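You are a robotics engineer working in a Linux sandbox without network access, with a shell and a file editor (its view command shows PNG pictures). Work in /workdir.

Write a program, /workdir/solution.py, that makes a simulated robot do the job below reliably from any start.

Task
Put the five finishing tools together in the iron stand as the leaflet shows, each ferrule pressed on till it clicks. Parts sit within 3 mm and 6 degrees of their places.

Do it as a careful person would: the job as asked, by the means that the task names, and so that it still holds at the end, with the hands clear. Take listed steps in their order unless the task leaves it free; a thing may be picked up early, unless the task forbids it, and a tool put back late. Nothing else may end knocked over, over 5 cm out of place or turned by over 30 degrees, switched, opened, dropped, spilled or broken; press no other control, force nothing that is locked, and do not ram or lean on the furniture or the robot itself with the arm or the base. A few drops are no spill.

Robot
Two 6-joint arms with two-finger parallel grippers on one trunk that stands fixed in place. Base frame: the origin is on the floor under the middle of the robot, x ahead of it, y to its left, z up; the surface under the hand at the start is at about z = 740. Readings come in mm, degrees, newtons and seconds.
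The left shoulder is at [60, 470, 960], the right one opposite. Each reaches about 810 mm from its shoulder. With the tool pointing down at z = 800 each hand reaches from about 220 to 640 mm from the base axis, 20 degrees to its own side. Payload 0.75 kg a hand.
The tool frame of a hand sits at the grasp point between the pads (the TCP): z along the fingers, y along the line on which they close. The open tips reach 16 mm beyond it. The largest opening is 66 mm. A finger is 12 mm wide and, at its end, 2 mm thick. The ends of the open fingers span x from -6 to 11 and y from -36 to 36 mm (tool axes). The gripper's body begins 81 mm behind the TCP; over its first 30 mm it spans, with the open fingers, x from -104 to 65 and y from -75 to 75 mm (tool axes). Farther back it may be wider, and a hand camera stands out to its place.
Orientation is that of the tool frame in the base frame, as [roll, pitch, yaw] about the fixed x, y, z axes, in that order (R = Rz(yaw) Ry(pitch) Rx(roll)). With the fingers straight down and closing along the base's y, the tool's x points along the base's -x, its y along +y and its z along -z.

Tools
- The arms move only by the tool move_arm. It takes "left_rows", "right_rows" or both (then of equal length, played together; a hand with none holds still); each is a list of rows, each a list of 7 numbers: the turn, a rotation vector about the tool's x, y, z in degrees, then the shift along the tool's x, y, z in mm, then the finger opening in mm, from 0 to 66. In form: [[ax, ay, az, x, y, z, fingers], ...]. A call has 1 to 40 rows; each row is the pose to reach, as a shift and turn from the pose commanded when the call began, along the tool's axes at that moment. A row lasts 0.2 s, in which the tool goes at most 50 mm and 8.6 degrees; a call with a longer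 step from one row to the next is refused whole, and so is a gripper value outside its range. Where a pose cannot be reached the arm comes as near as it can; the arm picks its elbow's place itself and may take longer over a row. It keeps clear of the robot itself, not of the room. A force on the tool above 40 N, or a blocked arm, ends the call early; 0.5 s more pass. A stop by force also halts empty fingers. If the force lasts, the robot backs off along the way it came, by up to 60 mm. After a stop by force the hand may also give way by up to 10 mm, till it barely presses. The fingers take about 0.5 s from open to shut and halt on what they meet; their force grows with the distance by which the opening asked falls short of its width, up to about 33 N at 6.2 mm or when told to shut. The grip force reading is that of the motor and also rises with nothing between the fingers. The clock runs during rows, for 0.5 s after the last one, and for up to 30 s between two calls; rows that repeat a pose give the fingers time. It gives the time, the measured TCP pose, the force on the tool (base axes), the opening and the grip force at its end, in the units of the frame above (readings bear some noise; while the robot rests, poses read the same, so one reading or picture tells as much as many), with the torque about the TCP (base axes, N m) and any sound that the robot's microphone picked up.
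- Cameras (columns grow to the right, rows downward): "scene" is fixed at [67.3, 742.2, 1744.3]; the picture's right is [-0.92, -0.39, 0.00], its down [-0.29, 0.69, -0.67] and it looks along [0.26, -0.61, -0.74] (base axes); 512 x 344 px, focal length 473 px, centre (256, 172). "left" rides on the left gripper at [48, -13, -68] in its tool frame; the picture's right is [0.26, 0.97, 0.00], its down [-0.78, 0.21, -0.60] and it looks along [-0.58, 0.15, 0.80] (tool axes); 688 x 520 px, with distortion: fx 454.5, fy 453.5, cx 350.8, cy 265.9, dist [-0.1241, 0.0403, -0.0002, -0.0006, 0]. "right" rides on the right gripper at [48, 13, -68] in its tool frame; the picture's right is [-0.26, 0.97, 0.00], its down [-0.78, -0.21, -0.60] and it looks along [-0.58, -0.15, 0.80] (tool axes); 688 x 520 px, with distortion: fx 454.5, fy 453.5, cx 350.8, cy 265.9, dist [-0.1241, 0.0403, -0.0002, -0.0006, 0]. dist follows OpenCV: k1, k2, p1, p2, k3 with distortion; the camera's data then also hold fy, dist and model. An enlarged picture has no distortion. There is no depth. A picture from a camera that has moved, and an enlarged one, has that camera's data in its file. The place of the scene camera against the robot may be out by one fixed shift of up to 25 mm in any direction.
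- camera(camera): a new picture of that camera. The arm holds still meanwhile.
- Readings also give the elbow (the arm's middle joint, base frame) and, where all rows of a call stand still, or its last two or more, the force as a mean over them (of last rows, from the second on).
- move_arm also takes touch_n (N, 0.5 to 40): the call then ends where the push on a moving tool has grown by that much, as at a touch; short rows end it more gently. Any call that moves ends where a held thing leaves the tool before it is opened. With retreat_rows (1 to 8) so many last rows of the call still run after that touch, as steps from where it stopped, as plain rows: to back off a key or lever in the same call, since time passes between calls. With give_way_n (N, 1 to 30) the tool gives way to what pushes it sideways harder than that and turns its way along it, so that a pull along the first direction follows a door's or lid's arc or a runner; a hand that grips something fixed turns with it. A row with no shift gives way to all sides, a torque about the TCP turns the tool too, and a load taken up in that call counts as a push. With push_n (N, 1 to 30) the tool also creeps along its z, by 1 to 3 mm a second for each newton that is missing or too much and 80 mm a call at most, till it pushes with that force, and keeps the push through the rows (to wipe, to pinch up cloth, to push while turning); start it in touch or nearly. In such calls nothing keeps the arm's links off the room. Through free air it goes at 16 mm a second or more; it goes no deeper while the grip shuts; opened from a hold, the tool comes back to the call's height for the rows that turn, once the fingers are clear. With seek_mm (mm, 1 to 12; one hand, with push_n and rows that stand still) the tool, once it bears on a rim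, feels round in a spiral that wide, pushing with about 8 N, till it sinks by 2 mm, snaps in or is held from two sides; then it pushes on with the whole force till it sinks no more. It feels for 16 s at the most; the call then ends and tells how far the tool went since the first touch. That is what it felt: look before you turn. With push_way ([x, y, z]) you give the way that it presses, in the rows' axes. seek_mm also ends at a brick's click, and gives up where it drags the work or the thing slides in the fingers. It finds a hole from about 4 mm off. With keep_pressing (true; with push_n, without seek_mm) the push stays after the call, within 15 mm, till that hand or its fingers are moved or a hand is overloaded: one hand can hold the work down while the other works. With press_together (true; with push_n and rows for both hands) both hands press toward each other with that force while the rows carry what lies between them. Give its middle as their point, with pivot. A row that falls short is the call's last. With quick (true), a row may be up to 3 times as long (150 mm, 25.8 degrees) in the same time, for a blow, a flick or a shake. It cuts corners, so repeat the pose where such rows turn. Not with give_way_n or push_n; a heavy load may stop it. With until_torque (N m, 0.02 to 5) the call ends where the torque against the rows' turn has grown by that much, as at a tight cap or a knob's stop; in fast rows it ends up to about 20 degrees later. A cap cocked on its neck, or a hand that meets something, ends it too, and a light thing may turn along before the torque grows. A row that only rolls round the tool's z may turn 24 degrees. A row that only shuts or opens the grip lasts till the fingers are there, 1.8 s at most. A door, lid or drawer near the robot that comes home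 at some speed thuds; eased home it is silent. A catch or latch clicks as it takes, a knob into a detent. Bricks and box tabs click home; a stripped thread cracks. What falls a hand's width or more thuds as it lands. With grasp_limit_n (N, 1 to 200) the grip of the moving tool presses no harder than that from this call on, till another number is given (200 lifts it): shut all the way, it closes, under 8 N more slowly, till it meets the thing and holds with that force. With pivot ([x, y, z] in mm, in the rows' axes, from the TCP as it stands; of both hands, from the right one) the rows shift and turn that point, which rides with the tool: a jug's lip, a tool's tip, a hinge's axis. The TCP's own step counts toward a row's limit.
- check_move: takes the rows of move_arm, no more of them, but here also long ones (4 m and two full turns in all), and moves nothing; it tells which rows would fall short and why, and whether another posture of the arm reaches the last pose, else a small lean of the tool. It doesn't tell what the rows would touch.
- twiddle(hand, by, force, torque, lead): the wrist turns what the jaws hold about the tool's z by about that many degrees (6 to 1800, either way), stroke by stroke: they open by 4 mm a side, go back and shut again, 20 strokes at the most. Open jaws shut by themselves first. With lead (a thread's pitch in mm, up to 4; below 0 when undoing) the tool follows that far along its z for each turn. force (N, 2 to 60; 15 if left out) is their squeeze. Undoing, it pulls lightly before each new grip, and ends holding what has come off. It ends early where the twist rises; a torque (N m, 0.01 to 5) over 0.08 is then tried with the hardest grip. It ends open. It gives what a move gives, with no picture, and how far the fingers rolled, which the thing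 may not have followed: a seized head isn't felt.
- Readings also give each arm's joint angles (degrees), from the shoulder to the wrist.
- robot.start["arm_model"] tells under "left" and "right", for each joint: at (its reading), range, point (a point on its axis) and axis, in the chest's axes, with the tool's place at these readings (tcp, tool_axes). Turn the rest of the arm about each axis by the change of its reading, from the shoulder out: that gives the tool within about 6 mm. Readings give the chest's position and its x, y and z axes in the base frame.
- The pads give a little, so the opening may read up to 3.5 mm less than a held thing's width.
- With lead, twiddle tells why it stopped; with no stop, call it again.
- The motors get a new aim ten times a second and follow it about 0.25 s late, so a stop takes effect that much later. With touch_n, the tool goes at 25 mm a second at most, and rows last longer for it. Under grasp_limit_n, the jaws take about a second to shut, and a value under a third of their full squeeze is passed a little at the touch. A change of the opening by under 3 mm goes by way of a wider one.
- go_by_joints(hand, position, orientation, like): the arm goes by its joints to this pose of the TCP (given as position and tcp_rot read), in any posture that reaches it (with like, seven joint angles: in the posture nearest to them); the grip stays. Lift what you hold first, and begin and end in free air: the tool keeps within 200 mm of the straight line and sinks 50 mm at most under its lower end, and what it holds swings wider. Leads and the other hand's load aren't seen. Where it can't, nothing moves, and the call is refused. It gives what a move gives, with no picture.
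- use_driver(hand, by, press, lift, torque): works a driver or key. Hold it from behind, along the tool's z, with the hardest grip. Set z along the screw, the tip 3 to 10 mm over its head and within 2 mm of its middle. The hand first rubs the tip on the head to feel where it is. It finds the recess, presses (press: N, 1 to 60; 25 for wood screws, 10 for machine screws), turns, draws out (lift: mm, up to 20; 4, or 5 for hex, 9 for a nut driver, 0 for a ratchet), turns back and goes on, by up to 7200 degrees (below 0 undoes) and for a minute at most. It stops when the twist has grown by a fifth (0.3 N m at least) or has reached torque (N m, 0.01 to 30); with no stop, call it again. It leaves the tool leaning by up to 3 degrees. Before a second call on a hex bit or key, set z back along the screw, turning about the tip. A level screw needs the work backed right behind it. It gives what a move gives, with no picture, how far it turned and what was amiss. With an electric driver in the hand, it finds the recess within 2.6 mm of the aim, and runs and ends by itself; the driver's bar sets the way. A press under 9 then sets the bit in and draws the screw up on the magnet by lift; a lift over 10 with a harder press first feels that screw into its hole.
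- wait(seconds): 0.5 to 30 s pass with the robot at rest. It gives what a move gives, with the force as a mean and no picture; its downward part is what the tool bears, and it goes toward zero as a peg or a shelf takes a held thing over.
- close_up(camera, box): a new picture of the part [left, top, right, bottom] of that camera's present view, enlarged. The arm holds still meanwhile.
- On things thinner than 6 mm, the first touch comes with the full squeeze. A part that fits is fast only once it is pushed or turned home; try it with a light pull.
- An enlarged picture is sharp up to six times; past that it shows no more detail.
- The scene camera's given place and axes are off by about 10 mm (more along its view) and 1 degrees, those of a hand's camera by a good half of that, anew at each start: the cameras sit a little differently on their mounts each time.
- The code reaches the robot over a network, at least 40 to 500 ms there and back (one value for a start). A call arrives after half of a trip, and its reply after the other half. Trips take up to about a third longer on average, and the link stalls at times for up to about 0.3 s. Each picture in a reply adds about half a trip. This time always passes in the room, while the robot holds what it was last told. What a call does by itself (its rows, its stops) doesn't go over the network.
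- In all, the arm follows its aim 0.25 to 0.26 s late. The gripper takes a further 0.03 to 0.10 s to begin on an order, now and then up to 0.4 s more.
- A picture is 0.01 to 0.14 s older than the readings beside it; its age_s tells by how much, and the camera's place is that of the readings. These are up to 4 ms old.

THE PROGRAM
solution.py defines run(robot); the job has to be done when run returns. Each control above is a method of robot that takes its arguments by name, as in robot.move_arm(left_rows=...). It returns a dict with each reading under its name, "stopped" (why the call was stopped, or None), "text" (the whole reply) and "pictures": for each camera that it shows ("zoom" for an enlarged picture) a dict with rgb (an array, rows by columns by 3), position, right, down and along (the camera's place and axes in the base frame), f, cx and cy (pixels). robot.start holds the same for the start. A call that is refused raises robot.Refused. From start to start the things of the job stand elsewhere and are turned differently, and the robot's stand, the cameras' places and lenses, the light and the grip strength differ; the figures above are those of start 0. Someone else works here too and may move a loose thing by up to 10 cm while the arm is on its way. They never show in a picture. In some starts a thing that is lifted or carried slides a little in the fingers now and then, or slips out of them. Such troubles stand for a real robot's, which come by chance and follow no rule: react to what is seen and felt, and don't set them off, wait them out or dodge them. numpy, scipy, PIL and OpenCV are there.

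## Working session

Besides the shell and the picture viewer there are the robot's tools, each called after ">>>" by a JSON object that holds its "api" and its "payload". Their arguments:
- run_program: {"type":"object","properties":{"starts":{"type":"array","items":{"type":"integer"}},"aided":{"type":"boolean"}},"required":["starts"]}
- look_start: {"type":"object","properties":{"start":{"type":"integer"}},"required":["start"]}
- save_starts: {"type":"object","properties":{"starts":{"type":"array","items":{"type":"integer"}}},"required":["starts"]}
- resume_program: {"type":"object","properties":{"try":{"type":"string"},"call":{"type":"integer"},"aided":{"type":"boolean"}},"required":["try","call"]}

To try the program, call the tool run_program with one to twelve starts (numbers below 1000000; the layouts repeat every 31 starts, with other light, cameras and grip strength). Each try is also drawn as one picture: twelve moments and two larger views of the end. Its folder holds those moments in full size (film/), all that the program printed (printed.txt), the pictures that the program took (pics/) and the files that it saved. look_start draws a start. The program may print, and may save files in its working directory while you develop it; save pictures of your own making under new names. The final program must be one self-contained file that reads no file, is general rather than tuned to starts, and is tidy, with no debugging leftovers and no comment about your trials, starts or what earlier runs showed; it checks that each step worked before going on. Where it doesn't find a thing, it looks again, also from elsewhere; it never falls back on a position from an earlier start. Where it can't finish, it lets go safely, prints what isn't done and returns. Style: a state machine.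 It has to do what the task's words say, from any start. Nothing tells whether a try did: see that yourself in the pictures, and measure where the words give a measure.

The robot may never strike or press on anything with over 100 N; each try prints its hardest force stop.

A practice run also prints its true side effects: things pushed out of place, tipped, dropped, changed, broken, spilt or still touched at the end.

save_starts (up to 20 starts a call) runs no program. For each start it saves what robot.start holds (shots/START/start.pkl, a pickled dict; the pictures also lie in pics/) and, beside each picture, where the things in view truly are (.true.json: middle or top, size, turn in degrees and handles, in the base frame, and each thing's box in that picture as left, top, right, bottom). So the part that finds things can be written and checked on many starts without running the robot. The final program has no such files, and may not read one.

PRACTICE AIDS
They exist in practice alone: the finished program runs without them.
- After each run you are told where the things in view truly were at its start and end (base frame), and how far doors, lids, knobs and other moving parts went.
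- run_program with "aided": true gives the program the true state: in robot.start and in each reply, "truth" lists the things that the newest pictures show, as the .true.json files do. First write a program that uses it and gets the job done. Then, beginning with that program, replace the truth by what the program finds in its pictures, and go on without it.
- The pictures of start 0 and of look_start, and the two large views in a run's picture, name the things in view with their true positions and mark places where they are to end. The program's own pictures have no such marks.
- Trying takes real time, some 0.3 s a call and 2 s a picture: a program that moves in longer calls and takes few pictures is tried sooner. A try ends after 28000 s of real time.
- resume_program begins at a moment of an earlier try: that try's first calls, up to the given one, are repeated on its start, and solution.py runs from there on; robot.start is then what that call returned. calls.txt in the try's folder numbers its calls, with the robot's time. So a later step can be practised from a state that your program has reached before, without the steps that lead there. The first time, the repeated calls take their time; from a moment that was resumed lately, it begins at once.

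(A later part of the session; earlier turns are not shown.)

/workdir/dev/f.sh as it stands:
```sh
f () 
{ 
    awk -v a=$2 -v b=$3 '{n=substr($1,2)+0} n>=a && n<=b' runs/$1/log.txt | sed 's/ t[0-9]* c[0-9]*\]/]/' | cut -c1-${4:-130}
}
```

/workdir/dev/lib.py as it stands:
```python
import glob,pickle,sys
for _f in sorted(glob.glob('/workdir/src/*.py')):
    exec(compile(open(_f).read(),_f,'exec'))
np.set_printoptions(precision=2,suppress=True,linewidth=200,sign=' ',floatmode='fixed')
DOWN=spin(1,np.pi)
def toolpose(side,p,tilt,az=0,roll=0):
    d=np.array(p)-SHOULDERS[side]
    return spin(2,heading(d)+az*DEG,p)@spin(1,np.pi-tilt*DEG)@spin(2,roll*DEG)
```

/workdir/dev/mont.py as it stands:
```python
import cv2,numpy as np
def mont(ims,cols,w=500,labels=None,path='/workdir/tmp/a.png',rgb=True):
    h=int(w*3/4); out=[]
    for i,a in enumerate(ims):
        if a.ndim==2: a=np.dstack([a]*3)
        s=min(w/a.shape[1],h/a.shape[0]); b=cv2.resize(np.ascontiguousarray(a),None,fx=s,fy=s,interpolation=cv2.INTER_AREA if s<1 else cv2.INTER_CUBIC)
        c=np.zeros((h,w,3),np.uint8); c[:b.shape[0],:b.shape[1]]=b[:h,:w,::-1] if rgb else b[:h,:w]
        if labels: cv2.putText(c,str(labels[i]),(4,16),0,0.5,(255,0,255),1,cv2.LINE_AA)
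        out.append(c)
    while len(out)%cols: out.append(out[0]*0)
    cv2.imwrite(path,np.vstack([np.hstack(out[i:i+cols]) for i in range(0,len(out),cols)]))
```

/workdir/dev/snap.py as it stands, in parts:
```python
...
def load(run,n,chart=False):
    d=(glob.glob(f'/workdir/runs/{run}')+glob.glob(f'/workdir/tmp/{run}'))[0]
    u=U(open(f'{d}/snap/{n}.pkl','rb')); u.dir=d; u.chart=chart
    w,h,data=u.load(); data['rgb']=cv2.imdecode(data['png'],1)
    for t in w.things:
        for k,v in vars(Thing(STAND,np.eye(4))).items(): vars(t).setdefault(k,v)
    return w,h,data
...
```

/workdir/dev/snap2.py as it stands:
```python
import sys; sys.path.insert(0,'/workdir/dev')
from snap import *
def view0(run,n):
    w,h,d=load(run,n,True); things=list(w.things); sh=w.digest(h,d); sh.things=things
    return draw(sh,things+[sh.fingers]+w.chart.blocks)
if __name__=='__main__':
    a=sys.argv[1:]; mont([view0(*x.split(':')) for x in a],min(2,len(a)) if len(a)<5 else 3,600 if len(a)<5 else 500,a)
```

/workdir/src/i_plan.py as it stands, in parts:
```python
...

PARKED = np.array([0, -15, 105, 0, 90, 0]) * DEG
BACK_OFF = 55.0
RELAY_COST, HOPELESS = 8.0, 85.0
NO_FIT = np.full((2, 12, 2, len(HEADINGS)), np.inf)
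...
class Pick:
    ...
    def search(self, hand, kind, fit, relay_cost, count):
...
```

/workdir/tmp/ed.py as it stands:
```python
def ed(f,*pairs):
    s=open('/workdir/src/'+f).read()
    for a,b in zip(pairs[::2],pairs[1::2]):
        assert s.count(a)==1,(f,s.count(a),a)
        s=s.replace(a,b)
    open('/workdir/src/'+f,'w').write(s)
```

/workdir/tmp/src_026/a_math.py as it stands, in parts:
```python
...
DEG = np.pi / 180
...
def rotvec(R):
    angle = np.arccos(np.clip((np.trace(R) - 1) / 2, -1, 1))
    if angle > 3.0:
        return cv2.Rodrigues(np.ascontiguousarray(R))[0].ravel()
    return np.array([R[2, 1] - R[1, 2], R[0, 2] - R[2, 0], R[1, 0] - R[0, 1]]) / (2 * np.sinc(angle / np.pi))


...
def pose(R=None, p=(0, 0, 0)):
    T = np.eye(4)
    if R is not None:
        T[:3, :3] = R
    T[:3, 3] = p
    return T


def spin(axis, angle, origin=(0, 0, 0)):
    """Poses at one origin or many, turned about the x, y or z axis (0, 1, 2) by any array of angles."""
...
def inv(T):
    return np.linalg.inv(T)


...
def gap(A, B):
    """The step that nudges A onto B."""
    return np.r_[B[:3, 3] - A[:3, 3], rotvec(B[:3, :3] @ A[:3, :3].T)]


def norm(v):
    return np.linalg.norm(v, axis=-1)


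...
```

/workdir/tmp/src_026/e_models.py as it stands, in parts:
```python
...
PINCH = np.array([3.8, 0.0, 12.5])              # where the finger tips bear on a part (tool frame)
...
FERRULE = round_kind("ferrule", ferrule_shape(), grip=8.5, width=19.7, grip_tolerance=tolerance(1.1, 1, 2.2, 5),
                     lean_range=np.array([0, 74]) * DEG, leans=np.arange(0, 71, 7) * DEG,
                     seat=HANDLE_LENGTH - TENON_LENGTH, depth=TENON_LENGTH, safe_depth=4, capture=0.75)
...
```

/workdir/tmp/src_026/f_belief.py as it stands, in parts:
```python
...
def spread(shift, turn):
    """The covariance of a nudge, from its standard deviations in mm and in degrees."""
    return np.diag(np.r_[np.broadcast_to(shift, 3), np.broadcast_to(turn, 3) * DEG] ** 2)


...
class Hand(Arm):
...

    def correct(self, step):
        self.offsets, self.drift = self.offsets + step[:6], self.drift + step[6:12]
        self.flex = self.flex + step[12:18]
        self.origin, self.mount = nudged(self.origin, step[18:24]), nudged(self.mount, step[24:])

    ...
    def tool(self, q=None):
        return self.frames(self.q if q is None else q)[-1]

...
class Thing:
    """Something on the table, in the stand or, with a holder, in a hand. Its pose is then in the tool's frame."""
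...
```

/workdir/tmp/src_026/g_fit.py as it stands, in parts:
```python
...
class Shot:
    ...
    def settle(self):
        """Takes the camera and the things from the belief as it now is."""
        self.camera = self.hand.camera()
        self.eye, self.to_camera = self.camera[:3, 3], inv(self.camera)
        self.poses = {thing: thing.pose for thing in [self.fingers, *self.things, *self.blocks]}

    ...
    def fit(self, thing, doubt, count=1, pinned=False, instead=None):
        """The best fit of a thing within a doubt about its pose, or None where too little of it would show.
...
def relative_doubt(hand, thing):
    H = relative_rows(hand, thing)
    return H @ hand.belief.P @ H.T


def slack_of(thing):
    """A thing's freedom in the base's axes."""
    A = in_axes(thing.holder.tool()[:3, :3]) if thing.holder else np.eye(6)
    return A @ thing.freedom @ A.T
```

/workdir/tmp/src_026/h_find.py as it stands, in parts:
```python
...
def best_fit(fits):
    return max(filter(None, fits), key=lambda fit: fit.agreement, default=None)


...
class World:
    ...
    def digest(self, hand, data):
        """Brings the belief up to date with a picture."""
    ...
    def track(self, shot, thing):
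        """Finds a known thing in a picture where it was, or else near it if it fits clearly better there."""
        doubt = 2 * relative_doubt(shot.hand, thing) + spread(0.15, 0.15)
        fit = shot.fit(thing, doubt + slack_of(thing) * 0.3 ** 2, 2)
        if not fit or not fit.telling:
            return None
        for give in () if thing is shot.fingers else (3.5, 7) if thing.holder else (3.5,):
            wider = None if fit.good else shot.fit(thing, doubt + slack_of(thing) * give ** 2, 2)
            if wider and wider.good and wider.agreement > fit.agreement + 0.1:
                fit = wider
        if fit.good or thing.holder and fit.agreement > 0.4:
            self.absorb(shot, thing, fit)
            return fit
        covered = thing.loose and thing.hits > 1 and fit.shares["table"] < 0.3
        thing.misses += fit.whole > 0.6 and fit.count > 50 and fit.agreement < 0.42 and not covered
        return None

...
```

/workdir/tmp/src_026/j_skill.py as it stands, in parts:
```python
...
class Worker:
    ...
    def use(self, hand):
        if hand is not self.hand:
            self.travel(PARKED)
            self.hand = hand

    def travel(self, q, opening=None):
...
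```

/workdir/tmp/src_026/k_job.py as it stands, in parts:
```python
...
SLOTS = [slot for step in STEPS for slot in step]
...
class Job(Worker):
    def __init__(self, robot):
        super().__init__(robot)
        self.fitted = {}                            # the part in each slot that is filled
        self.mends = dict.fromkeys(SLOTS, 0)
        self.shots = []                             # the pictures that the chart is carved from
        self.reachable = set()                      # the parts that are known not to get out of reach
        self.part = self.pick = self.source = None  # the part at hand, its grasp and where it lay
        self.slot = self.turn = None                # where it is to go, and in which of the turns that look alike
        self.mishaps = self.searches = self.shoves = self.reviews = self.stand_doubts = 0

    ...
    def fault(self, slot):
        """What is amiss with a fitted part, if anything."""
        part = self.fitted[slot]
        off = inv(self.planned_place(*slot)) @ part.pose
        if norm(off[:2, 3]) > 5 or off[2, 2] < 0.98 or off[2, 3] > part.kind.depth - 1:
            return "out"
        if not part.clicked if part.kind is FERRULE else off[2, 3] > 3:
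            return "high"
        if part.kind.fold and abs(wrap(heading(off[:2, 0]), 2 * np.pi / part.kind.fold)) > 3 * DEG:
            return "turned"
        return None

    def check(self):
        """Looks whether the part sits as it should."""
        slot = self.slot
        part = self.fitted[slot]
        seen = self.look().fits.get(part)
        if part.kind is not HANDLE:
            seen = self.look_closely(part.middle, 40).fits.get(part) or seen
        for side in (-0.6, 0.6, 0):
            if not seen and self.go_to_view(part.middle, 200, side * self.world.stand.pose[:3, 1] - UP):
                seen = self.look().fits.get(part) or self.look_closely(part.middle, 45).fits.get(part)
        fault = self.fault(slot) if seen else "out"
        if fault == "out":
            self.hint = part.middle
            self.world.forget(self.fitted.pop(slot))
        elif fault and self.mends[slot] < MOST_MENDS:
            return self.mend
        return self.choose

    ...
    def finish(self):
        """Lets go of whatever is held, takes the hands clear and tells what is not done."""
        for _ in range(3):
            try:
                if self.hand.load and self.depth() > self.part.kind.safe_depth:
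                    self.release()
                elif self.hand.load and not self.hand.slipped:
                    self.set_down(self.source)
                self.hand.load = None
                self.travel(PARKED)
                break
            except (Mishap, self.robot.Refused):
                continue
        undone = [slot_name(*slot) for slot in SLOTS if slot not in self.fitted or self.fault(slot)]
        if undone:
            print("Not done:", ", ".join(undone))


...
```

View /workdir/tmp/a.png

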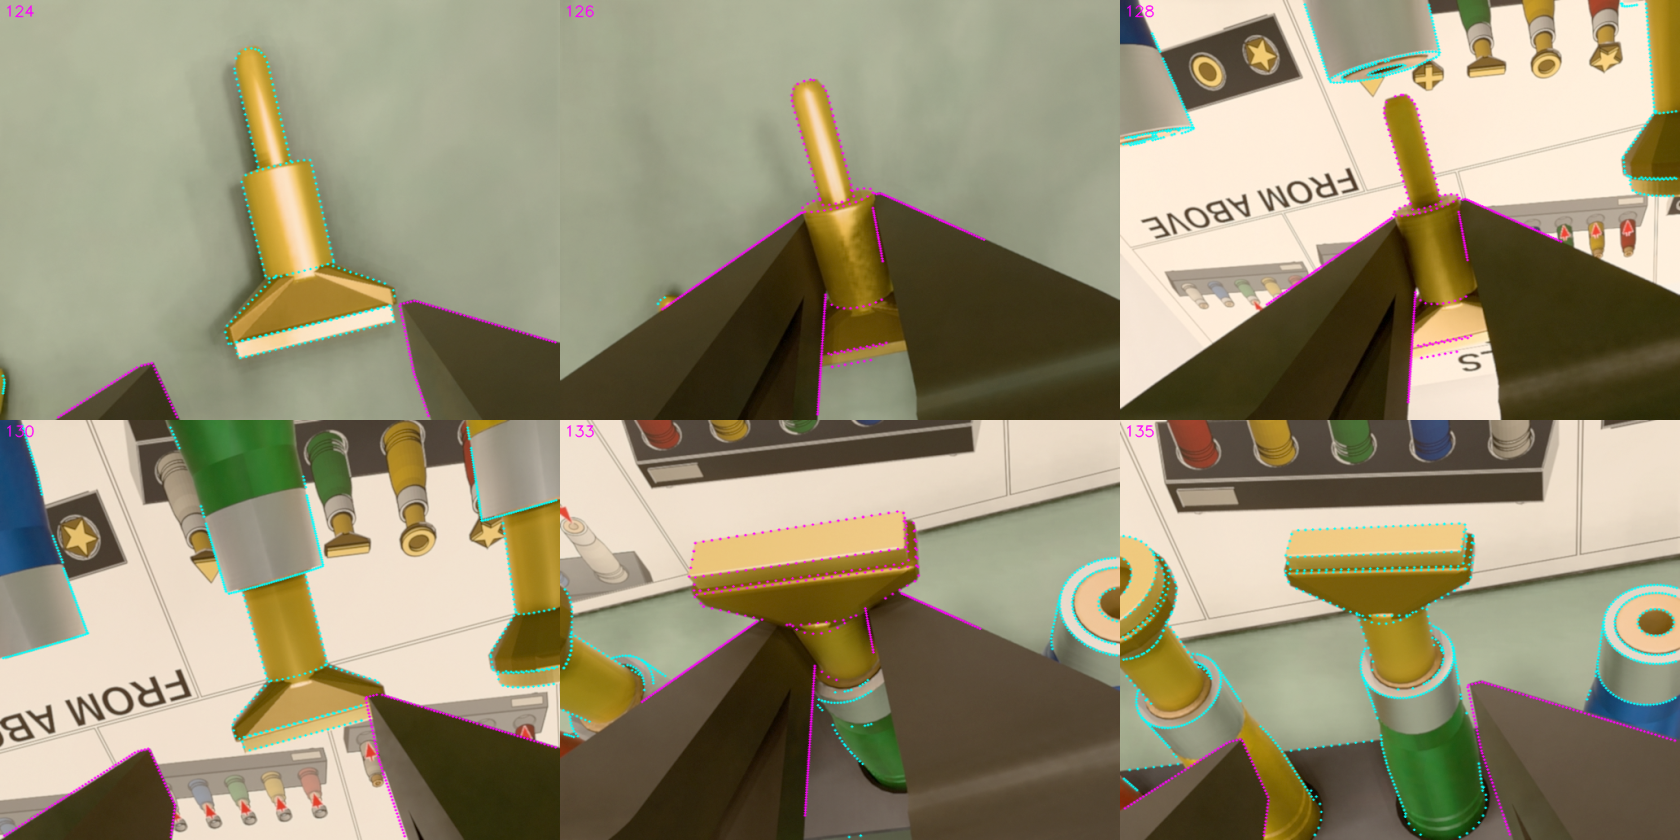

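```bash
cd /workdir; . dev/f.sh; f 027_start29 385 520 130 | grep -v "steer\|lift"; f 027_start97 262 320 130 | grep -v "steer\|lift"
```

```text
[386]  pic94 wide l ferr:0.69/0.0
[390]   width 18.0
[392] WEIGH_UP 
[393]  pic95 wide l ferr*:0.71/2.2
[393]   turn cost 0.5 lean 25f cant -1 pinch at [-0.1 -0.9  9.4]
[393] FIT the green tool's ferrule
[395]  pic96 wide l stan:0.81/0.2 blue^:0.74/0.1 gree^:0.52/0.3 whit^:0.72/0.1 star:0.69/0.1 ring:0.71/0.1 ferr*:0.66/0.6
[397]  pic97 zoom l stan:0.85/0.1 blue^:0.74/0.1 gree^:0.75/0.6 ferr*:0.58/0.5
[399]  pic98 zoom l stan:0.87/0.0 blue^:0.73/1.4 gree^:0.63/0.2 ferr*:0.62/0.2
[405]   dip [ 2.3 -1.4  1.2]
[406]   press 3.5 went 1.5 [-0.5  0.2  0.3  0.2  0.1  0.8] F [-12.9   9.2   2.3]
[408]  pic99 zoom l stan:0.90/0.0 gree^:0.66/0.3 ferr*:0.63/0.2
[414]   dip [ 0.9 -0.7 -0.2]
[416]  pic100 zoom l stan:0.88/0.0 gree^:0.70/0.3 ferr*:0.63/0.2
[425]   dip [ 0.4 -0.9 -0.3]
[427]  pic101 zoom l stan:0.90/0.0 gree^:0.63/0.2 ferr*:0.63/0.2
[429]   dip [ 1.0 -0.3  1.0]
[430]   press 3.5 went 1.1 [-0.3  0.2  0.1 -0.3 -0.3  1.7] F [-10.0   6.9   2.4]
[432]  pic102 zoom l stan:0.90/0.0 blue^:0.71/0.4 gree^:0.70/0.1 ferr*:0.62/0.2
[435]   dip [-0.1 -0.7  0.3]
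[436]   press 3.5 went -0.2 [-0.9  1.0 -0.4  0.1 -0.3  2.0] F [ 0.2 -0.5  2.9]
[438]  pic103 zoom l stan:0.90/0.0 gree^:0.69/0.1 ferr*:0.61/0.3
[448]   dip [-0.2  0.4 -0.4]
[449]   press 3.5 went 0.0 [-0.5  0.4  0.4 -0.2 -0.2  2.0] F [-10.0   7.3   4.0]
[451]  pic104 zoom l stan:0.89/0.0 blue^:0.74/0.3 gree^:0.72/0.2 ferr*:0.62/0.1
[453]   dip [ 0.6  0.5 -0.5]
[454]   press 3.5 went -0.6 [-1.4  0.6 -0.1  0.1  0.3  1.7] F [-0.2  0.5  4.9]
[456]  pic105 zoom l stan:0.90/0.0 blue^:0.74/0.3 gree^:0.79/0.1 ferr*:0.62/0.1
[458]   dip [ 0.8 -1.0 -0.2]
[460]  pic106 zoom l stan:0.90/0.0 gree^:0.69/0.4 ferr*:0.62/0.1
[465]   dip [ 0.8 -0.5 -0.4]
[467]  pic107 zoom l stan:0.89/0.0 ferr*:0.63/0.4
[478]   dip [-0.6  0.1  0.5]
[479]   press 3.5 went 4.1 [ 1.1 -0.3  3.6 -0.0 -0.5  1.9] F [-14.4   9.7   0.1]
[479] SEAT depth 3.6
[480]   press 5.0 went 4.0 [ 1.3  0.1 -5.8 -0.0 -0.5  2.0] F [-9.2  5.6  1.8]
[481]   press 5.0 went 1.6 [-0.3  1.1 -4.2  0.2 -0.1  2.0] F [-3.1  1.6  3.4]
[482]   press 5.0 went 3.1 [ 0.0  1.0 -1.0  0.1 -0.2  2.0] F [-7.8  5.0  3.3]
[483]   press 3.5 went 0.0 [-0.8  1.3 -1.0  0.2 -0.1  2.0] F [-5.5  1.5  3.5]
[484]   press 5.5 went 1.5 [-0.3  0.2  0.5 -0.1 -0.3  2.1] F [-13.1  10.5   3.5]
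[485]   press 4.5 went -0.0 [-1.0  1.0  0.5 -0.1 -0.2  2.3] F [-13.8   9.4   2.8]
[486]   press 6.5 went 0.0 [-1.2  0.9  0.5 -0.2 -0.2  2.4] F [-13.9   9.8   5.8]
[487]   press 8.5 went 0.3 [-1.7  1.8  0.8 -0.2 -0.2  2.4] F [-15.2  10.2   7.2]
[488]   press 10.5 went -0.2 [-2.4  2.2  0.6 -0.2 -0.1  2.4] F [-11.5   9.0   7.4]
[489] RELEASE depth 13.4
[494] CHECK 
[495]  pic108 wide l stan:0.87/0.0 blue^:0.67/1.4 star:0.73/0.0 ring:0.72/0.0 ferr^:0.92/2.6
[496]  pic109 zoom l stan:0.71/0.0 blue^:0.70/0.4 gree^:0.52/1.2 ferr^:0.92/1.3
[496]   fault the green tool's ferrule high [0.5 0.6 1.1] tilt 2.2
[496] MEND the green tool's ferrule
[498]  pic110 wide l stan:0.87/0.1 blue^:0.69/0.2 star:0.71/0.0 ring:0.71/0.0 ferr^:0.90/0.3
[500]  pic111 wide l stan:0.78/0.1 blue^:0.74/0.1 gree^:0.59/0.9 star:0.71/0.0 ring:0.73/0.0 ferr^:0.93/0.7 ferr^:0.91/0.2
[505]   width 17.8
[506]  pic112 zoom l stan:0.82/0.1 blue^:0.81/0.7 gree^:0.76/2.7 star:0.74/0.0 ferr*:0.92/0.5
[506] SEAT depth 12.7
[507]   press 3.2 went 0.2 [-0.9  0.9 -0.5  0.8  1.4  1.4] F [-11.9   7.8   4.2]
[508] HEARD heard: snap
[508]   press 5.0 went 1.1 [-1.2  0.2  0.6  0.7  1.1  0.6] F [-14.2   9.0   3.5]
[509] RELEASE depth 13.7
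[514] CHECK 
[515]  pic113 wide l stan:0.84/0.0 blue^:0.75/0.1 gree^:0.74/0.2 star:0.72/0.0 ring:0.73/0.0 ferr^:0.87/0.4
[516]  pic114 zoom l stan:0.75/0.1 blue^:0.76/0.1 gree^:0.77/0.3 star:0.75/0.0 ferr^:0.98/0.2
[516]   fault the green tool's ferrule None [ 1.3 -0.2  0.2] tilt 0.0
[516] CHOOSE 
[516] PICK ferrule[ 452.3 -186.9  746.8] right cost 2.5 w20 lean 47f cant 0 slot
[519]  pic115 wide r ferr:0.91/0.0
[262]  pic73 wide l blue:0.86/0.0 ferr:0.92/0.0
[267]   width 22.4
[269] WEIGH_UP 
[270]  pic74 wide l blue*:0.51/5.0 ferr:0.89/0.0
[270]   turn cost 0.0 lean 8f cant -2 pinch at [ 1.6 -0.8 55.7]
[270] FIT the blue tool's handle
[272]  pic75 wide l stan:0.62/0.0 blue*:0.60/1.8 gree^:0.70/0.5 cros:0.76/0.0 ferr:0.77/0.4 ferr:0.68/0.0
[276]  pic76 wide l stan:0.79/0.0 blue*:0.60/0.4 gree^:0.63/0.1 cros:0.75/0.0 ferr:0.79/0.5 ferr:0.68/0.0
[278]   dip [ 0.4 -0.5  0.7]
[279]   press 3.5 went 0.0 [-0.7  0.4 -0.7 -0.3 -0.2  0.2] F [-14.9  14.2   2.9]
[281]  pic77 wide l stan:0.65/0.0 blue*:0.59/0.8 gree^:0.77/0.2 cros:0.75/0.0 ferr:0.79/0.9 ferr:0.66/0.0
[283]   dip [0.4 0.0 0.2]
[284]   press 3.5 went -0.0 [-0.7  0.5 -0.2 -1.1 -0.5  0.1] F [-14.3  13.2   4.7]
[286]  pic78 wide l stan:0.64/0.3 blue*:0.62/0.5 gree^:0.76/0.1 cros:0.74/0.0 ferr:0.81/0.0 ferr:0.66/0.0
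[288]   dip [0.5 0.4 0.2]
[289]   press 3.5 went 0.1 [-1.4  1.3 -0.1 -1.5 -0.8 -0.2] F [-15.7  13.9   4.7]
[291]  pic79 wide l stan:0.77/0.1 blue*:0.60/0.9 gree^:0.71/0.1 cros:0.72/0.0 ferr:0.77/0.1 ferr:0.67/0.0
[302]   dip [ 0.3 -1.0  0.5]
[303]   press 3.5 went 0.1 [-2.3  1.3 -0.4 -2.1 -1.2  0.1] F [-9.2  8.9  4.1]
[305]  pic80 wide l stan:0.97/0.0 blue*:0.62/0.3 gree^:0.73/0.1 cros:0.72/0.0 ferr:0.79/0.0 ferr:0.62/0.0
[316]   dip [-0.7  0.5  0.2]
[317]   press 3.5 went -0.2 [-2.3  2.1 -0.5 -2.6 -1.6  0.2] F [10.2 -9.1  8.8]
[319]  pic81 wide l stan:0.91/0.0 blue*:0.61/2.2 gree^:0.72/0.1 cros:0.70/0.0 ferr:0.79/0.0 ferr:0.64/0.0
```

```bash
cd /workdir; OMP_NUM_THREADS=1 python dev/snap2.py 027_start29:95 027_start29:98 027_start29:104 027_start97:74 027_start97:76 027_start97:81
```

```text
(no output)
```

View /workdir/tmp/a.png

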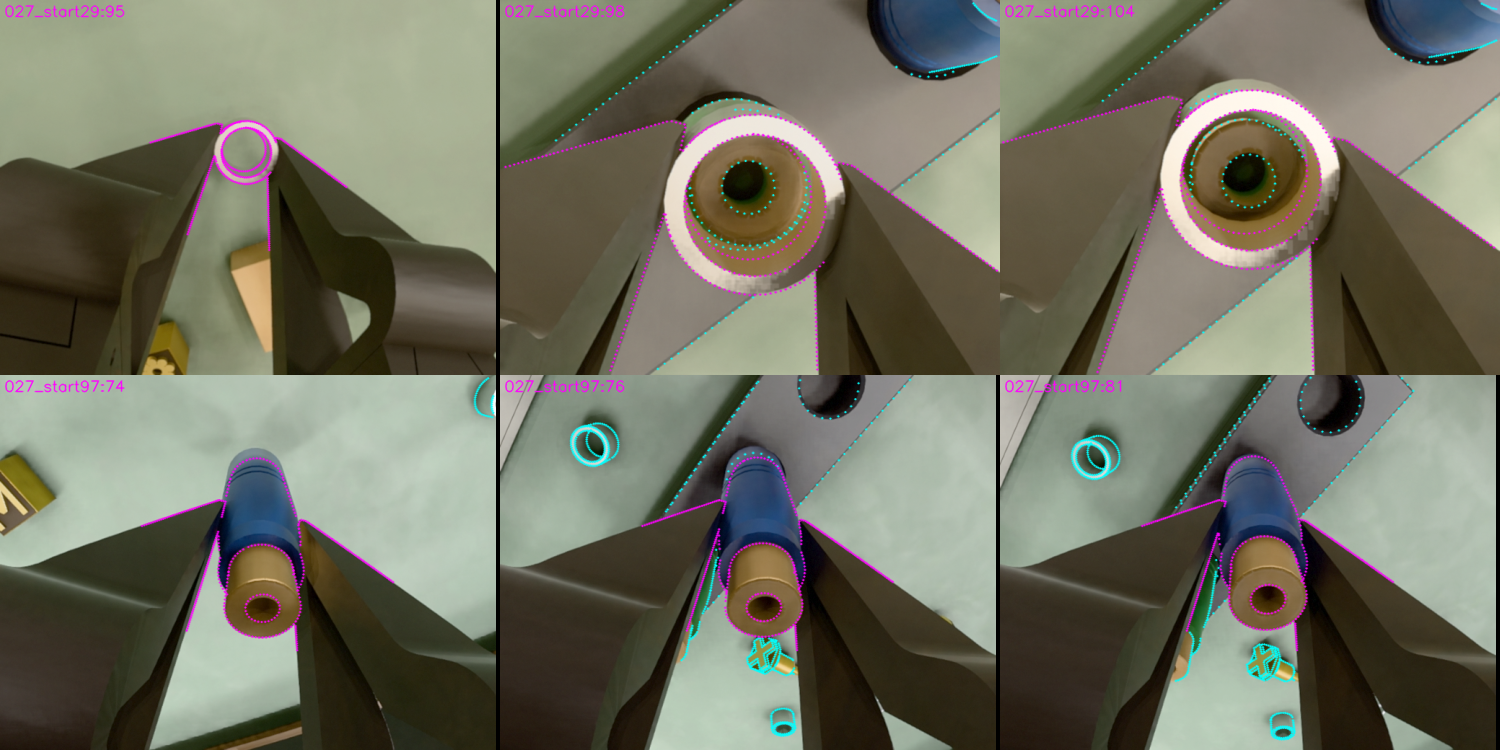

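```bash
cd /workdir; cat > dev/t_swing.py <<'E'
import sys,time
sys.path.insert(0,'/workdir/dev')
from snap import *
def swings(shot,thing,angles):
    out=[]
    doubt=2*relative_doubt(shot.hand,thing)+spread(.15,.15)
    for a in angles:
        tr=Thing(thing.kind,spin(1,a*DEG,PINCH)@pose(None,-PINCH)@thing.local); tr.holder=thing.holder
        f=shot.fit(tr,doubt+slack_of(thing)*.6**2,2,instead=thing)
        out.append(f)
    return out
if __name__=='__main__':
  for a in sys.argv[1:]:
    run,n=a.split(':'); w,h,d=load(run,n); th=h.load; before=th.local.copy()
    sh=w.digest(h,d); f=sh.fits[th]; got=th.local; th.local=before; sh.settle()
    ang=lambda T: rotvec((T@inv(before))[:3,:3])[1]/DEG
    t=time.time(); A=range(-20,21,5); fs=swings(sh,th,A)
    doubt=2*relative_doubt(sh.hand,th)+spread(.15,.15)
    ws=[sh.fit(th,doubt+slack_of(th)*g**2,2) for g in (1.5,3.5)]
    F=lambda f: f'{f.agreement:.2f}@{ang(inv(h.tool())@f.pose):.0f}' if f else '-'
    print(a,th.name,f'{f.agreement:.2f}@{ang(got):.0f}','| wide',*map(F,ws),'| swings',*map(F,fs),f'{time.time()-t:.1f}s')
E
OMP_NUM_THREADS=1 python dev/t_swing.py 027_start29:95 027_start29:96 027_start29:97 027_start29:98 027_start29:104 027_start97:74 027_start97:75 027_start97:76 027_start97:81 026_start40:62 026_start40:63 026_start40:64 026_start40:69 027_start25:105 027_start95:126 027_start95:133
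```

```text
027_start29:95 ferrule 0.71@-6 | wide 0.81@-1 0.71@-7 | swings 0.67@-15 0.67@-13 0.66@-10 0.70@-6 0.84@-1 0.86@-0 0.79@0 0.43@10 0.38@19 0.3s
027_start29:96 ferrule 0.66@-0 | wide 0.78@7 0.64@-1 | swings 0.50@-17 0.55@-10 0.64@-7 0.64@-6 0.66@-0 0.78@6 0.78@7 0.74@7 0.56@13 0.3s
027_start29:97 ferrule 0.58@-0 | wide 0.87@6 0.58@-1 | swings 0.43@-15 0.45@-14 0.53@-8 0.52@-5 0.58@-1 0.88@6 0.72@8 0.71@9 0.63@11 0.5s
027_start29:98 ferrule 0.62@0 | wide 0.87@7 0.63@0 | swings 0.39@-18 0.45@-14 0.54@-6 0.61@-1 0.64@4 0.87@7 0.87@7 0.66@11 0.61@12 0.6s
027_start29:104 ferrule 0.62@-0 | wide 0.89@6 0.63@2 | swings 0.39@-18 0.55@-9 0.58@-7 0.59@-1 0.85@6 0.90@6 0.90@6 0.61@10 0.41@16 0.5s
027_start97:74 blue handle 0.51@-3 | wide 0.74@-0 0.44@-5 | swings 0.23@-21 0.29@-14 0.43@-7 0.47@-4 0.74@-0 0.75@-0 0.77@-0 0.19@11 0.18@19 0.4s
027_start97:75 blue handle 0.60@-0 | wide 0.68@3 0.75@4 | swings 0.27@-19 0.25@-14 0.46@-5 0.45@-4 0.61@-0 0.64@3 0.32@8 0.24@13 0.21@21 0.6s
027_start97:76 blue handle 0.60@-0 | wide 0.66@3 0.70@4 | swings 0.26@-19 0.25@-13 0.47@-5 0.46@-4 0.64@3 0.65@3 0.47@5 0.28@13 0.20@20 0.7s
027_start97:81 blue handle 0.61@1 | wide 0.70@1 0.71@1 | swings 0.22@-21 0.26@-16 0.37@-6 0.56@-3 0.68@1 0.69@1 0.24@8 0.21@11 0.20@20 0.6s
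026_start40:62 white handle 0.55@2 | wide 0.58@2 0.63@2 | swings 0.12@-19 0.21@-12 0.21@-9 0.71@-1 0.82@0 0.52@4 0.34@12 0.31@15 0.21@19 0.5s
026_start40:63 white handle 0.52@0 | wide 0.51@1 0.48@8 | swings 0.23@-19 0.22@-17 0.29@-12 0.68@-2 0.52@1 0.49@5 0.36@12 0.30@16 0.33@21 0.5s
026_start40:64 white handle 0.53@0 | wide 0.52@1 0.47@8 | swings 0.22@-19 0.22@-15 0.29@-11 0.69@-2 0.52@0 0.49@5 0.32@12 0.31@16 0.24@20 0.6s
026_start40:69 white handle 0.41@-1 | wide 0.41@-3 0.42@-3 | swings 0.19@-19 0.26@-14 0.55@-10 0.53@-8 0.39@-0 0.36@6 0.34@11 0.28@15 0.25@20 0.6s
027_start25:105 ferrule 0.60@0 | wide 0.73@-7 0.41@-3 | swings 0.18@-18 0.70@-8 0.88@-8 0.88@-8 0.74@-7 0.59@0 0.56@0 0.32@10 0.27@17 0.6s
027_start95:126 bar 0.56@5 | wide 0.57@5 0.56@-4 | swings 0.42@-15 0.48@-13 0.54@-7 0.55@-4 0.60@2 0.60@2 0.60@5 0.56@12 0.45@14 0.5s
027_start95:133 bar 0.57@-1 | wide 0.57@-1 0.60@-1 | swings 0.23@-19 0.24@-16 0.59@-3 0.62@-2 0.58@-1 0.52@-0 0.51@3 0.27@12 0.33@18 0.6s
```

```bash
cd /workdir; cat > dev/t_swing2.py <<'E'
import sys,time,re
sys.path.insert(0,'/workdir/dev')
from snap import *
from t_swing import swings
for run in sys.argv[1:]:
    for line in open(f'runs/{run}/log.txt'):
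        m=re.search(r' pic(\d+) .*\*:(\d\.\d+)',line)
        if not m or float(m[2])>0.8: continue
        w,h,d=load(run,m[1]); th=h.load; before=th.local.copy()
        sh=w.digest(h,d); f=sh.fits[th]; got=th.local; th.local=before; sh.settle()
        if not f: continue
        b=best_fit(swings(sh,th,(-9,-4.5,0,4.5,9)))
        g=gap(f.pose,b.pose)
        print(run,m[1],th.kind.name,f'{f.agreement:.2f} {b.agreement:.2f} gain {b.agreement-f.agreement:.2f} foot {norm(g[:3]):.1f} turn {norm(g[3:])/DEG:.1f}',flush=True)
E
(OMP_NUM_THREADS=1 python dev/t_swing2.py 027_start24 027_start25 027_start26 027_start28 > tmp/sw1.txt &  OMP_NUM_THREADS=1 python dev/t_swing2.py 027_start29 027_start95 027_start97 027_start111 > tmp/sw2.txt; wait); cat tmp/sw1.txt tmp/sw2.txt | wc -l; cat tmp/sw1.txt tmp/sw2.txt | awk '$7>=0.05' | cut -c5- | sort -k3,3 -s
```

```text
302
start24 118 bar 0.65 0.73 gain 0.08 foot 0.3 turn 0.3
start28 117 bar 0.61 0.70 gain 0.09 foot 3.1 turn 4.0
start29 146 bar 0.51 0.62 gain 0.10 foot 3.0 turn 4.7
start95 28 bar 0.64 0.70 gain 0.06 foot 2.7 turn 3.0
start95 29 bar 0.55 0.61 gain 0.06 foot 2.1 turn 3.1
start95 133 bar 0.57 0.62 gain 0.05 foot 0.6 turn 0.9
start95 138 bar 0.50 0.62 gain 0.12 foot 1.1 turn 1.8
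start97 150 bar 0.54 0.71 gain 0.17 foot 6.5 turn 9.3
start97 155 bar 0.53 0.58 gain 0.05 foot 1.3 turn 1.8
start111 146 bar 0.53 0.59 gain 0.06 foot 0.6 turn 1.1
start24 125 cross 0.58 0.80 gain 0.21 foot 1.0 turn 1.5
start24 126 cross 0.68 0.73 gain 0.06 foot 0.3 turn 0.4
start25 103 ferrule 0.50 0.71 gain 0.21 foot 2.4 turn 6.8
start25 104 ferrule 0.66 0.75 gain 0.09 foot 0.9 turn 6.0
start25 105 ferrule 0.60 0.89 gain 0.29 foot 1.3 turn 7.9
start25 106 ferrule 0.60 0.78 gain 0.19 foot 1.2 turn 7.4
start26 71 ferrule 0.48 0.86 gain 0.37 foot 1.5 turn 2.0
start29 95 ferrule 0.71 0.86 gain 0.15 foot 1.7 turn 6.1
start29 96 ferrule 0.66 0.78 gain 0.12 foot 1.8 turn 6.9
start29 97 ferrule 0.58 0.88 gain 0.29 foot 1.9 turn 6.9
start29 98 ferrule 0.62 0.87 gain 0.25 foot 1.8 turn 6.6
start29 99 ferrule 0.63 0.90 gain 0.27 foot 1.9 turn 6.7
start29 100 ferrule 0.63 0.90 gain 0.27 foot 1.9 turn 6.7
start29 101 ferrule 0.63 0.87 gain 0.24 foot 1.8 turn 6.5
start29 102 ferrule 0.62 0.89 gain 0.28 foot 1.8 turn 6.7
start29 103 ferrule 0.61 0.88 gain 0.26 foot 1.8 turn 6.4
start29 104 ferrule 0.62 0.90 gain 0.29 foot 1.8 turn 6.7
start29 105 ferrule 0.62 0.92 gain 0.30 foot 1.8 turn 6.4
start29 106 ferrule 0.62 0.90 gain 0.27 foot 1.8 turn 6.5
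start29 107 ferrule 0.63 0.89 gain 0.27 foot 1.8 turn 6.7
start97 124 ferrule 0.68 0.79 gain 0.11 foot 0.9 turn 3.0
start111 81 ferrule 0.78 0.82 gain 0.05 foot 0.4 turn 1.1
start111 88 ferrule 0.79 0.89 gain 0.10 foot 0.4 turn 1.3
start24 48 handle 0.52 0.79 gain 0.26 foot 5.6 turn 4.3
start24 49 handle 0.52 0.79 gain 0.27 foot 4.4 turn 3.6
start24 50 handle 0.58 0.77 gain 0.19 foot 1.6 turn 1.3
start24 54 handle 0.54 0.70 gain 0.16 foot 1.4 turn 3.2
start24 55 handle 0.53 0.57 gain 0.05 foot 0.4 turn 0.7
start24 56 handle 0.49 0.55 gain 0.06 foot 0.2 turn 0.9
start25 35 handle 0.59 0.67 gain 0.07 foot 4.4 turn 2.8
start25 57 handle 0.68 0.77 gain 0.09 foot 2.2 turn 1.7
start26 39 handle 0.68 0.75 gain 0.07 foot 0.2 turn 1.2
start28 33 handle 0.44 0.65 gain 0.21 foot 5.6 turn 3.8
start28 34 handle 0.53 0.62 gain 0.09 foot 6.5 turn 5.1
start28 45 handle 0.65 0.73 gain 0.07 foot 1.8 turn 0.9
start28 52 handle 0.61 0.85 gain 0.24 foot 5.9 turn 5.6
start28 53 handle 0.58 0.82 gain 0.24 foot 4.4 turn 3.4
start28 54 handle 0.62 0.72 gain 0.10 foot 1.6 turn 1.4
start28 55 handle 0.72 0.82 gain 0.10 foot 1.7 turn 1.6
start29 39 handle 0.68 0.74 gain 0.06 foot 0.8 turn 1.2
start29 40 handle 0.55 0.61 gain 0.06 foot 4.6 turn 3.9
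start29 41 handle 0.57 0.66 gain 0.09 foot 4.9 turn 4.2
start29 49 handle 0.62 0.67 gain 0.05 foot 0.3 turn 0.4
start95 39 handle 0.68 0.73 gain 0.05 foot 0.1 turn 0.1
start95 46 handle 0.68 0.73 gain 0.05 foot 1.4 turn 0.8
start95 58 handle 0.51 0.74 gain 0.23 foot 6.6 turn 5.2
start95 59 handle 0.64 0.68 gain 0.05 foot 3.3 turn 4.3
start95 60 handle 0.52 0.57 gain 0.05 foot 4.5 turn 3.9
start97 70 handle 0.68 0.79 gain 0.11 foot 1.9 turn 1.0
start97 74 handle 0.51 0.76 gain 0.26 foot 4.3 turn 3.2
start97 76 handle 0.60 0.64 gain 0.05 foot 4.8 turn 4.0
start97 77 handle 0.59 0.65 gain 0.05 foot 5.3 turn 4.0
start97 81 handle 0.61 0.69 gain 0.08 foot 1.2 turn 1.6
start97 85 handle 0.75 0.83 gain 0.08 foot 0.9 turn 0.6
start111 34 handle 0.73 0.78 gain 0.05 foot 0.3 turn 0.0
start111 47 handle 0.61 0.72 gain 0.11 foot 2.8 turn 1.7
start111 52 handle 0.66 0.88 gain 0.22 foot 1.4 turn 1.3
start111 59 handle 0.65 0.74 gain 0.09 foot 3.3 turn 2.1
start111 60 handle 0.61 0.71 gain 0.10 foot 4.6 turn 3.1
start25 125 star 0.61 0.70 gain 0.09 foot 0.2 turn 0.4
start28 123 star 0.73 0.78 gain 0.05 foot 0.0 turn 0.1
start24 133 triangle 0.69 0.75 gain 0.06 foot 1.1 turn 1.4
start29 168 triangle 0.72 0.77 gain 0.05 foot 1.1 turn 0.7
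start95 153 triangle 0.72 0.77 gain 0.05 foot 0.7 turn 0.8
```

```bash
cd /workdir; python - <<'E'
import sys; sys.path.insert(0,'tmp')
from ed import ed
ed('h_find.py','''            return None
        for give in () if thing is shot.fingers else (3.5, 7) if thing.holder else (3.5,):
''','''            return None
        if thing is shot.hand.load and fit.agreement < 0.82:        # it may have swung between the fingers
            swung = best_fit(shot.fit(thing.swung(angle), doubt + slack_of(thing) * 0.6 ** 2, 2, instead=thing)
                             for angle in np.arange(-2, 3) * 4.5 * DEG)
            if swung and swung.telling and swung.agreement > fit.agreement + 0.04:
                fit = swung
        for give in () if thing is shot.fingers else (3.5, 7) if thing.holder else (3.5,):
''')
ed('f_belief.py','''    def correct(self, step):
        axis = self.local[:3, 2]
''','''    def swung(self, angle):
        """Its like, turned about the line on which the fingers that hold it close."""
        return Thing(self.kind, self.holder.tool() @ spin(1, angle, PINCH) @ pose(None, -PINCH) @ self.local)

    def correct(self, step):
        axis = self.local[:3, 2]
''')
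ed('k_job.py','''        self.mends = dict.fromkeys(SLOTS, 0)
''','''        self.faults = {}                            # what was amiss with each at its last check
        self.mends = dict.fromkeys(SLOTS, 0)
''','''        if not part.clicked if part.kind is FERRULE else off[2, 3] > 3:
            return "high"
''','''        home = part.clicked or self.mends[slot] > 1 and off[2, 3] < 0.8       # a click may go unheard
        if not home if part.kind is FERRULE else off[2, 3] > 3:
            return "high"
''','''        fault = self.fault(slot) if seen else "out"
''','''        fault = self.faults[slot] = self.fault(slot) if seen else "out"
''','''                self.travel(PARKED)
                break
''','''                for hand, waist in zip(self.hands, (-45, 45)):
                    self.use(hand)
                    self.travel(PARKED + np.eye(6)[0] * waist * DEG)
                break
''','''slot not in self.fitted or self.fault(slot)]''','''slot not in self.fitted or self.faults.get(slot)]''')
E
grep -n "def spin" -A8 src/a_math.py; sed -n '/def use/,/^$/p' src/j_skill.py
```

```text
54:def spin(axis, angle, origin=(0, 0, 0)):
55-    """Poses at one origin or many, turned about the x, y or z axis (0, 1, 2) by any array of angles."""
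56-    i, j = (axis + 1) % 3, (axis + 2) % 3
57-    T = np.zeros((*np.shape(angle), 4, 4)) + np.eye(4)
58-    T[..., :3, 3] = origin
59-    T[..., i, i] = T[..., j, j] = np.cos(angle)
60-    T[..., j, i] = np.sin(angle)
61-    T[..., i, j] = -T[..., j, i]
62-    return T
    def use(self, hand):
        if hand is not self.hand:
            self.travel(PARKED)
            self.hand = hand
```

```bash
cd /workdir; python - <<'E'
import sys; sys.path.insert(0,'tmp')
from ed import ed
ed('k_job.py','''                for hand, waist in zip(self.hands, (-45, 45)):
                    self.use(hand)
                    self.travel(PARKED + np.eye(6)[0] * waist * DEG)
''','''                self.use(self.hands[0])
                self.travel(WITHDRAWN)
''')
ed('i_plan.py','''PARKED = np.array([0, -15, 105, 0, 90, 0]) * DEG
''','''PARKED = np.array([0, -15, 105, 0, 90, 0]) * DEG
WITHDRAWN = np.array([-55, -15, 105, 0, 90, 0]) * DEG       # the left arm, where it leaves the work in plain view
''')
E
. dev/f.sh; f 027_start26 565 700 140 | grep -v "steer\|lift\|press" | head -70; f 027_start111 550 660 140 | grep -v "steer\|lift\|press" | head -60
```

```text
[569]   width 11.7
[571] WEIGH_UP 
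[572]  pic129 zoom r cros*:0.77/0.8
[572]   ident cross [370.6   3.2 785.0] 4 | 10.7 10.3 7.6 19.0 8.3
[572]   turn cost 3.5 lean 60f cant -0 pinch at [-0.3 -0.1 27.8]
[572] FIT the blue tool's cross
[573] STOPPED stopped in row 24 (right hand): the held thing left the tool; the commanded pose is now the measured one
[575] MISHAP travel the move was stopped
[575] RECOVER 
[575]   forget cross [423.5  23.7 853.8]
[581]  pic130 wide r stan:0.86/0.1 gree^:0.80/0.5 blue^:0.89/0.7 tria:0.82/0.0 star^:0.65/0.4 ferr^:0.91/0.1
[581]   new cross [433.2  81.0 747.6] tilt 78
[581] CHOOSE 
[581] SEARCH ["the blue tool's cross"]
[583]  pic131 wide r stan:0.88/0.0 yell^:0.81/0.0 gree^:0.86/0.1 blue^:0.84/0.2 whit^:0.82/1.0 tria:0.91/0.0 bar^:0.72/0.4 ring^:0.76/0.0 fe
[584]  pic132 zoom r stan:0.82/2.4 cros:0.79/1.8
[584]   ident cross [436.7  86.8 746.8] 1 | 2.3 2.6 -0.5 4.7 1.9
[584] CHOOSE 
[584] PICK cross[436.7  86.8 746.8] left cost 4.4 w13 lean 64f cant 0 slot
[588]  pic133 wide l stan:0.71/1.4 gree^:0.69/0.1 tria:0.86/0.1 cros:0.76/1.4
[589]  pic134 zoom l cros:0.67/0.8
[589]   ident cross [438.1  86.8 747.3] 2 | 3.3 4.4 -5.6 9.0 1.6
[591]  pic135 wide l stan:0.85/0.2 red^:0.83/0.2 gree^:0.74/0.2 cros:0.78/0.5
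[597]   width 11.2
[599] WEIGH_UP 
[600]  pic136 zoom l stan:0.69/0.2 gree^:0.65/0.1 tria:0.81/0.0 cros*:0.75/0.8
[600]   ident cross [438.4  85.7 782.4] 3 | 3.9 5.4 -6.1 13.6 0.9
[600]   turn cost 1.8 lean 64f cant 0 pinch at [ 0.0 -0.1 29.1]
[600] FIT the blue tool's cross
[603]  pic137 wide l blue^:0.74/0.1 tria:0.82/0.0 cros*:0.65/1.8 ferr^:0.96/0.0
[607]  pic138 zoom l blue^:0.85/0.1 whit^:0.73/0.4 bar^:0.66/1.2 cros*:0.69/0.4 ferr^:0.97/0.0 ferr^:0.94/0.0
[610]   dip [ 0.2  0.1 -3.8]
[610] SEAT depth 3.8
[616] RELEASE depth 20.2
[621] CHECK 
[622]  pic139 wide l stan:0.77/0.6 yell^:0.80/0.5 blue^:0.71/0.5 whit^:0.66/0.4 tria:0.84/0.1 bar^:0.70/0.7 cros^:0.68/0.2 ferr^:0.87/0.0 fe
[623]  pic140 zoom l stan:0.70/0.1 blue^:0.69/0.2 whit^:0.66/0.7 bar^:0.58/0.2 cros^:0.69/0.1 ferr^:0.91/0.0 ferr^:0.87/0.0 ferr^:0.90/0.0
[623]   fault the blue tool's cross None [ 0.1  0.4 -0.0] tilt 0.3 yaw -0.7
[623] CHOOSE 
[623] PICK triangle[584.2 162.7 749.9] left cost 10.6 w13 lean 104f cant 0 slot
[627]  pic141 wide l stan:0.79/0.5 tria:0.92/0.0
[628]  pic142 zoom l tria:0.89/0.0
[628]   ident triangle [584.2 162.7 750.0] 3 | 10.1 8.7 6.6 9.0 14.5
[630]  pic143 wide l stan:0.97/0.1 tria:0.85/0.0
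[634]   width 11.4
[636] STOPPED stopped in row 7 (left hand): the held thing left the tool; the commanded pose is now the measured one
[638] MISHAP pick_up the move was stopped
[638] RECOVER 
[638]   forget triangle [582.1 162.2 784.6]
[644]  pic144 wide l stan:0.75/0.6
[644]   new triangle [582.6 169.8 750.4] tilt 88
[644] CHOOSE 
[644] SEARCH ["the white tool's triangle"]
[646]  pic145 wide l stan:0.68/0.4 red^:0.68/0.4 star^:0.64/0.8 ferr^:0.81/0.0 tria:0.74/0.9
[647]  pic146 zoom l tria:0.74/0.3
[647]   ident triangle [583.2 174.5 749.8] 1 | 2.2 1.8 1.2 2.2 4.6
[647] CHOOSE 
[647] PICK triangle[583.2 174.5 749.8] left cost 10.3 w13 lean 105f cant -1 slot
[649]  pic147 wide l stan:0.67/0.1 tria:0.89/0.1
[650]  pic148 zoom l tria:0.81/0.0
[650]   ident triangle [583.1 174.5 749.7] 2 | 5.5 5.4 3.2 5.5 9.5
[652]  pic149 wide l stan:0.92/0.0 tria:0.85/0.0
[661]   width 11.6
[663] WEIGH_UP 
[664]  pic150 zoom l stan:0.95/0.0 tria*:0.74/0.4
[664]   ident triangle [582.3 174.9 784.0] 3 | 7.5 7.3 5.6 7.9 14.0
[664]   turn cost inf lean 104f cant -0 pinch at [-0.1  1.1 28.5]
[664] RELAY 
[664]   turn cost inf lean 104f cant -0 pinch at [-0.1  1.1 28.5]
[664]   set down [357.9  99.3 746.0]
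[555]   width 11.4
[557] WEIGH_UP 
[558]  pic120 zoom l ring*:0.71/0.9
[558]   ident ring [367.5 145.9 783.9] 4 | 8.7 17.3 1.5 10.8 5.5
[558]   turn cost 0.8 lean 65f cant 0 pinch at [-1.3  0.0 30.4]
[558] FIT the yellow tool's ring
[559] STOPPED stopped in row 17 (left hand): the held thing left the tool; the commanded pose is now the measured one
[561] MISHAP travel the move was stopped
[561] RECOVER 
[561]   forget ring [431.8 134.7 823.9]
[567]  pic121 wide l stan:0.81/0.1 red^:0.87/0.1 star^:0.64/0.1 ferr^:0.60/0.0
[567] CHOOSE 
[567] SEARCH ["the yellow tool's ring"]
[569]  pic122 wide l stan:0.70/0.3 blue^:0.54/0.0 gree^:0.82/0.1 red^:0.72/0.4 star^:0.76/0.4 ferr^:0.90/0.4 ferr^:0.91/0.1 ferr^:0.94/0.0
[569]   new ring [333.9 168.4 748.0] tilt 77
[570]  pic123 zoom l ring:0.75/0.5
[570]   ident ring [333.3 175.3 747.2] 1 | 3.3 4.4 1.8 3.4 2.8
[570] CHOOSE 
[570] PICK ring[333.3 175.3 747.2] left cost 3.6 w13 lean 70f cant 0 slot
[572]  pic124 wide l ring:0.77/0.7
[573]  pic125 zoom l ring:0.74/0.2
[573]   ident ring [334.1 175.4 747.8] 2 | 4.8 8.8 0.8 5.6 3.6
[575]  pic126 wide l ring:0.79/0.0
[580]   width 11.3
[582] WEIGH_UP 
[583]  pic127 zoom l ring*:0.68/0.5
[583]   ident ring [332.9 176.4 782.7] 3 | 5.4 12.8 -2.0 7.1 2.4
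[583]   turn cost 1.7 lean 69f cant -1 pinch at [ 0.7  0.2 29.0]
[583] FIT the yellow tool's ring
[586]  pic128 wide l stan:0.63/0.2 yell^:0.75/1.1 star^:0.71/0.2 ring*:0.74/0.9 ferr^:0.95/0.0
[591]  pic129 zoom l yell^:0.87/0.7 star^:0.70/0.1 ring*:0.66/0.3 ferr^:0.92/0.0
[594]   dip [-0.9  0.4 -3.7]
[594] SEAT depth 3.7
[599] RELEASE depth 19.8
[604] CHECK 
[605]  pic130 wide l stan:0.88/0.1 yell^:0.80/1.1 red^:0.84/0.1 star^:0.69/0.1 ring^:0.72/0.5 ferr^:0.89/0.1 ferr^:0.83/0.0
[606]  pic131 zoom l yell^:0.75/0.6 star^:0.65/0.1 ring^:0.73/0.3 ferr^:0.89/0.1 ferr^:0.91/0.0
[606]   fault the yellow tool's ring None [ 0.1  0.4 -0.1] tilt 0.2
[606] CHOOSE 
[606] PICK bar[ 668.4 -202.9  746.7] right cost 12.2 w13 lean 104 cant 1 slot
[609]  pic132 wide r bar:0.88/0.0
[610]  pic133 zoom r bar:0.77/0.1
[610]   ident bar [ 668.4 -202.9  746.7] 3 | 7.2 5.9 14.5 7.0 6.8
[612]  pic134 wide r bar:0.80/0.0
[625]   width 11.4
[627] WEIGH_UP 
[628]  pic135 zoom r bar*:0.65/1.9
[628]   ident bar [ 670.6 -203.5  784.0] 3 | 7.2 5.9 14.5 7.0 6.8
[628]   turn cost inf lean 102 cant 0 pinch at [ 0.2  0.6 29.2]
[628] RELAY 
[628]   turn cost inf lean 102 cant 0 pinch at [ 0.2  0.6 29.2]
[628]   set down [375.7  75.0 746.5]
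[630]  pic136 wide r bar*:0.68/0.5
[642]  pic137 wide r bar:0.55/3.0
[642] CHOOSE 
[642] PICK bar[350.1  79.2 746.2] left cost 3.7 w13 lean 65f cant 0 slot
[645]  pic138 wide l yell^:0.82/0.4 gree^:0.79/0.2 red^:0.89/0.0 bar:x1 ring^:0.80/0.5 ferr^:0.81/0.1 ferr^:0.79/0.0 ferr^:0.71/0.1
[646]   forget bar [350.1  79.2 746.2]
[646]  pic139 zoom l bar:x2
[646] MISHAP grip the part is not to be seen
```

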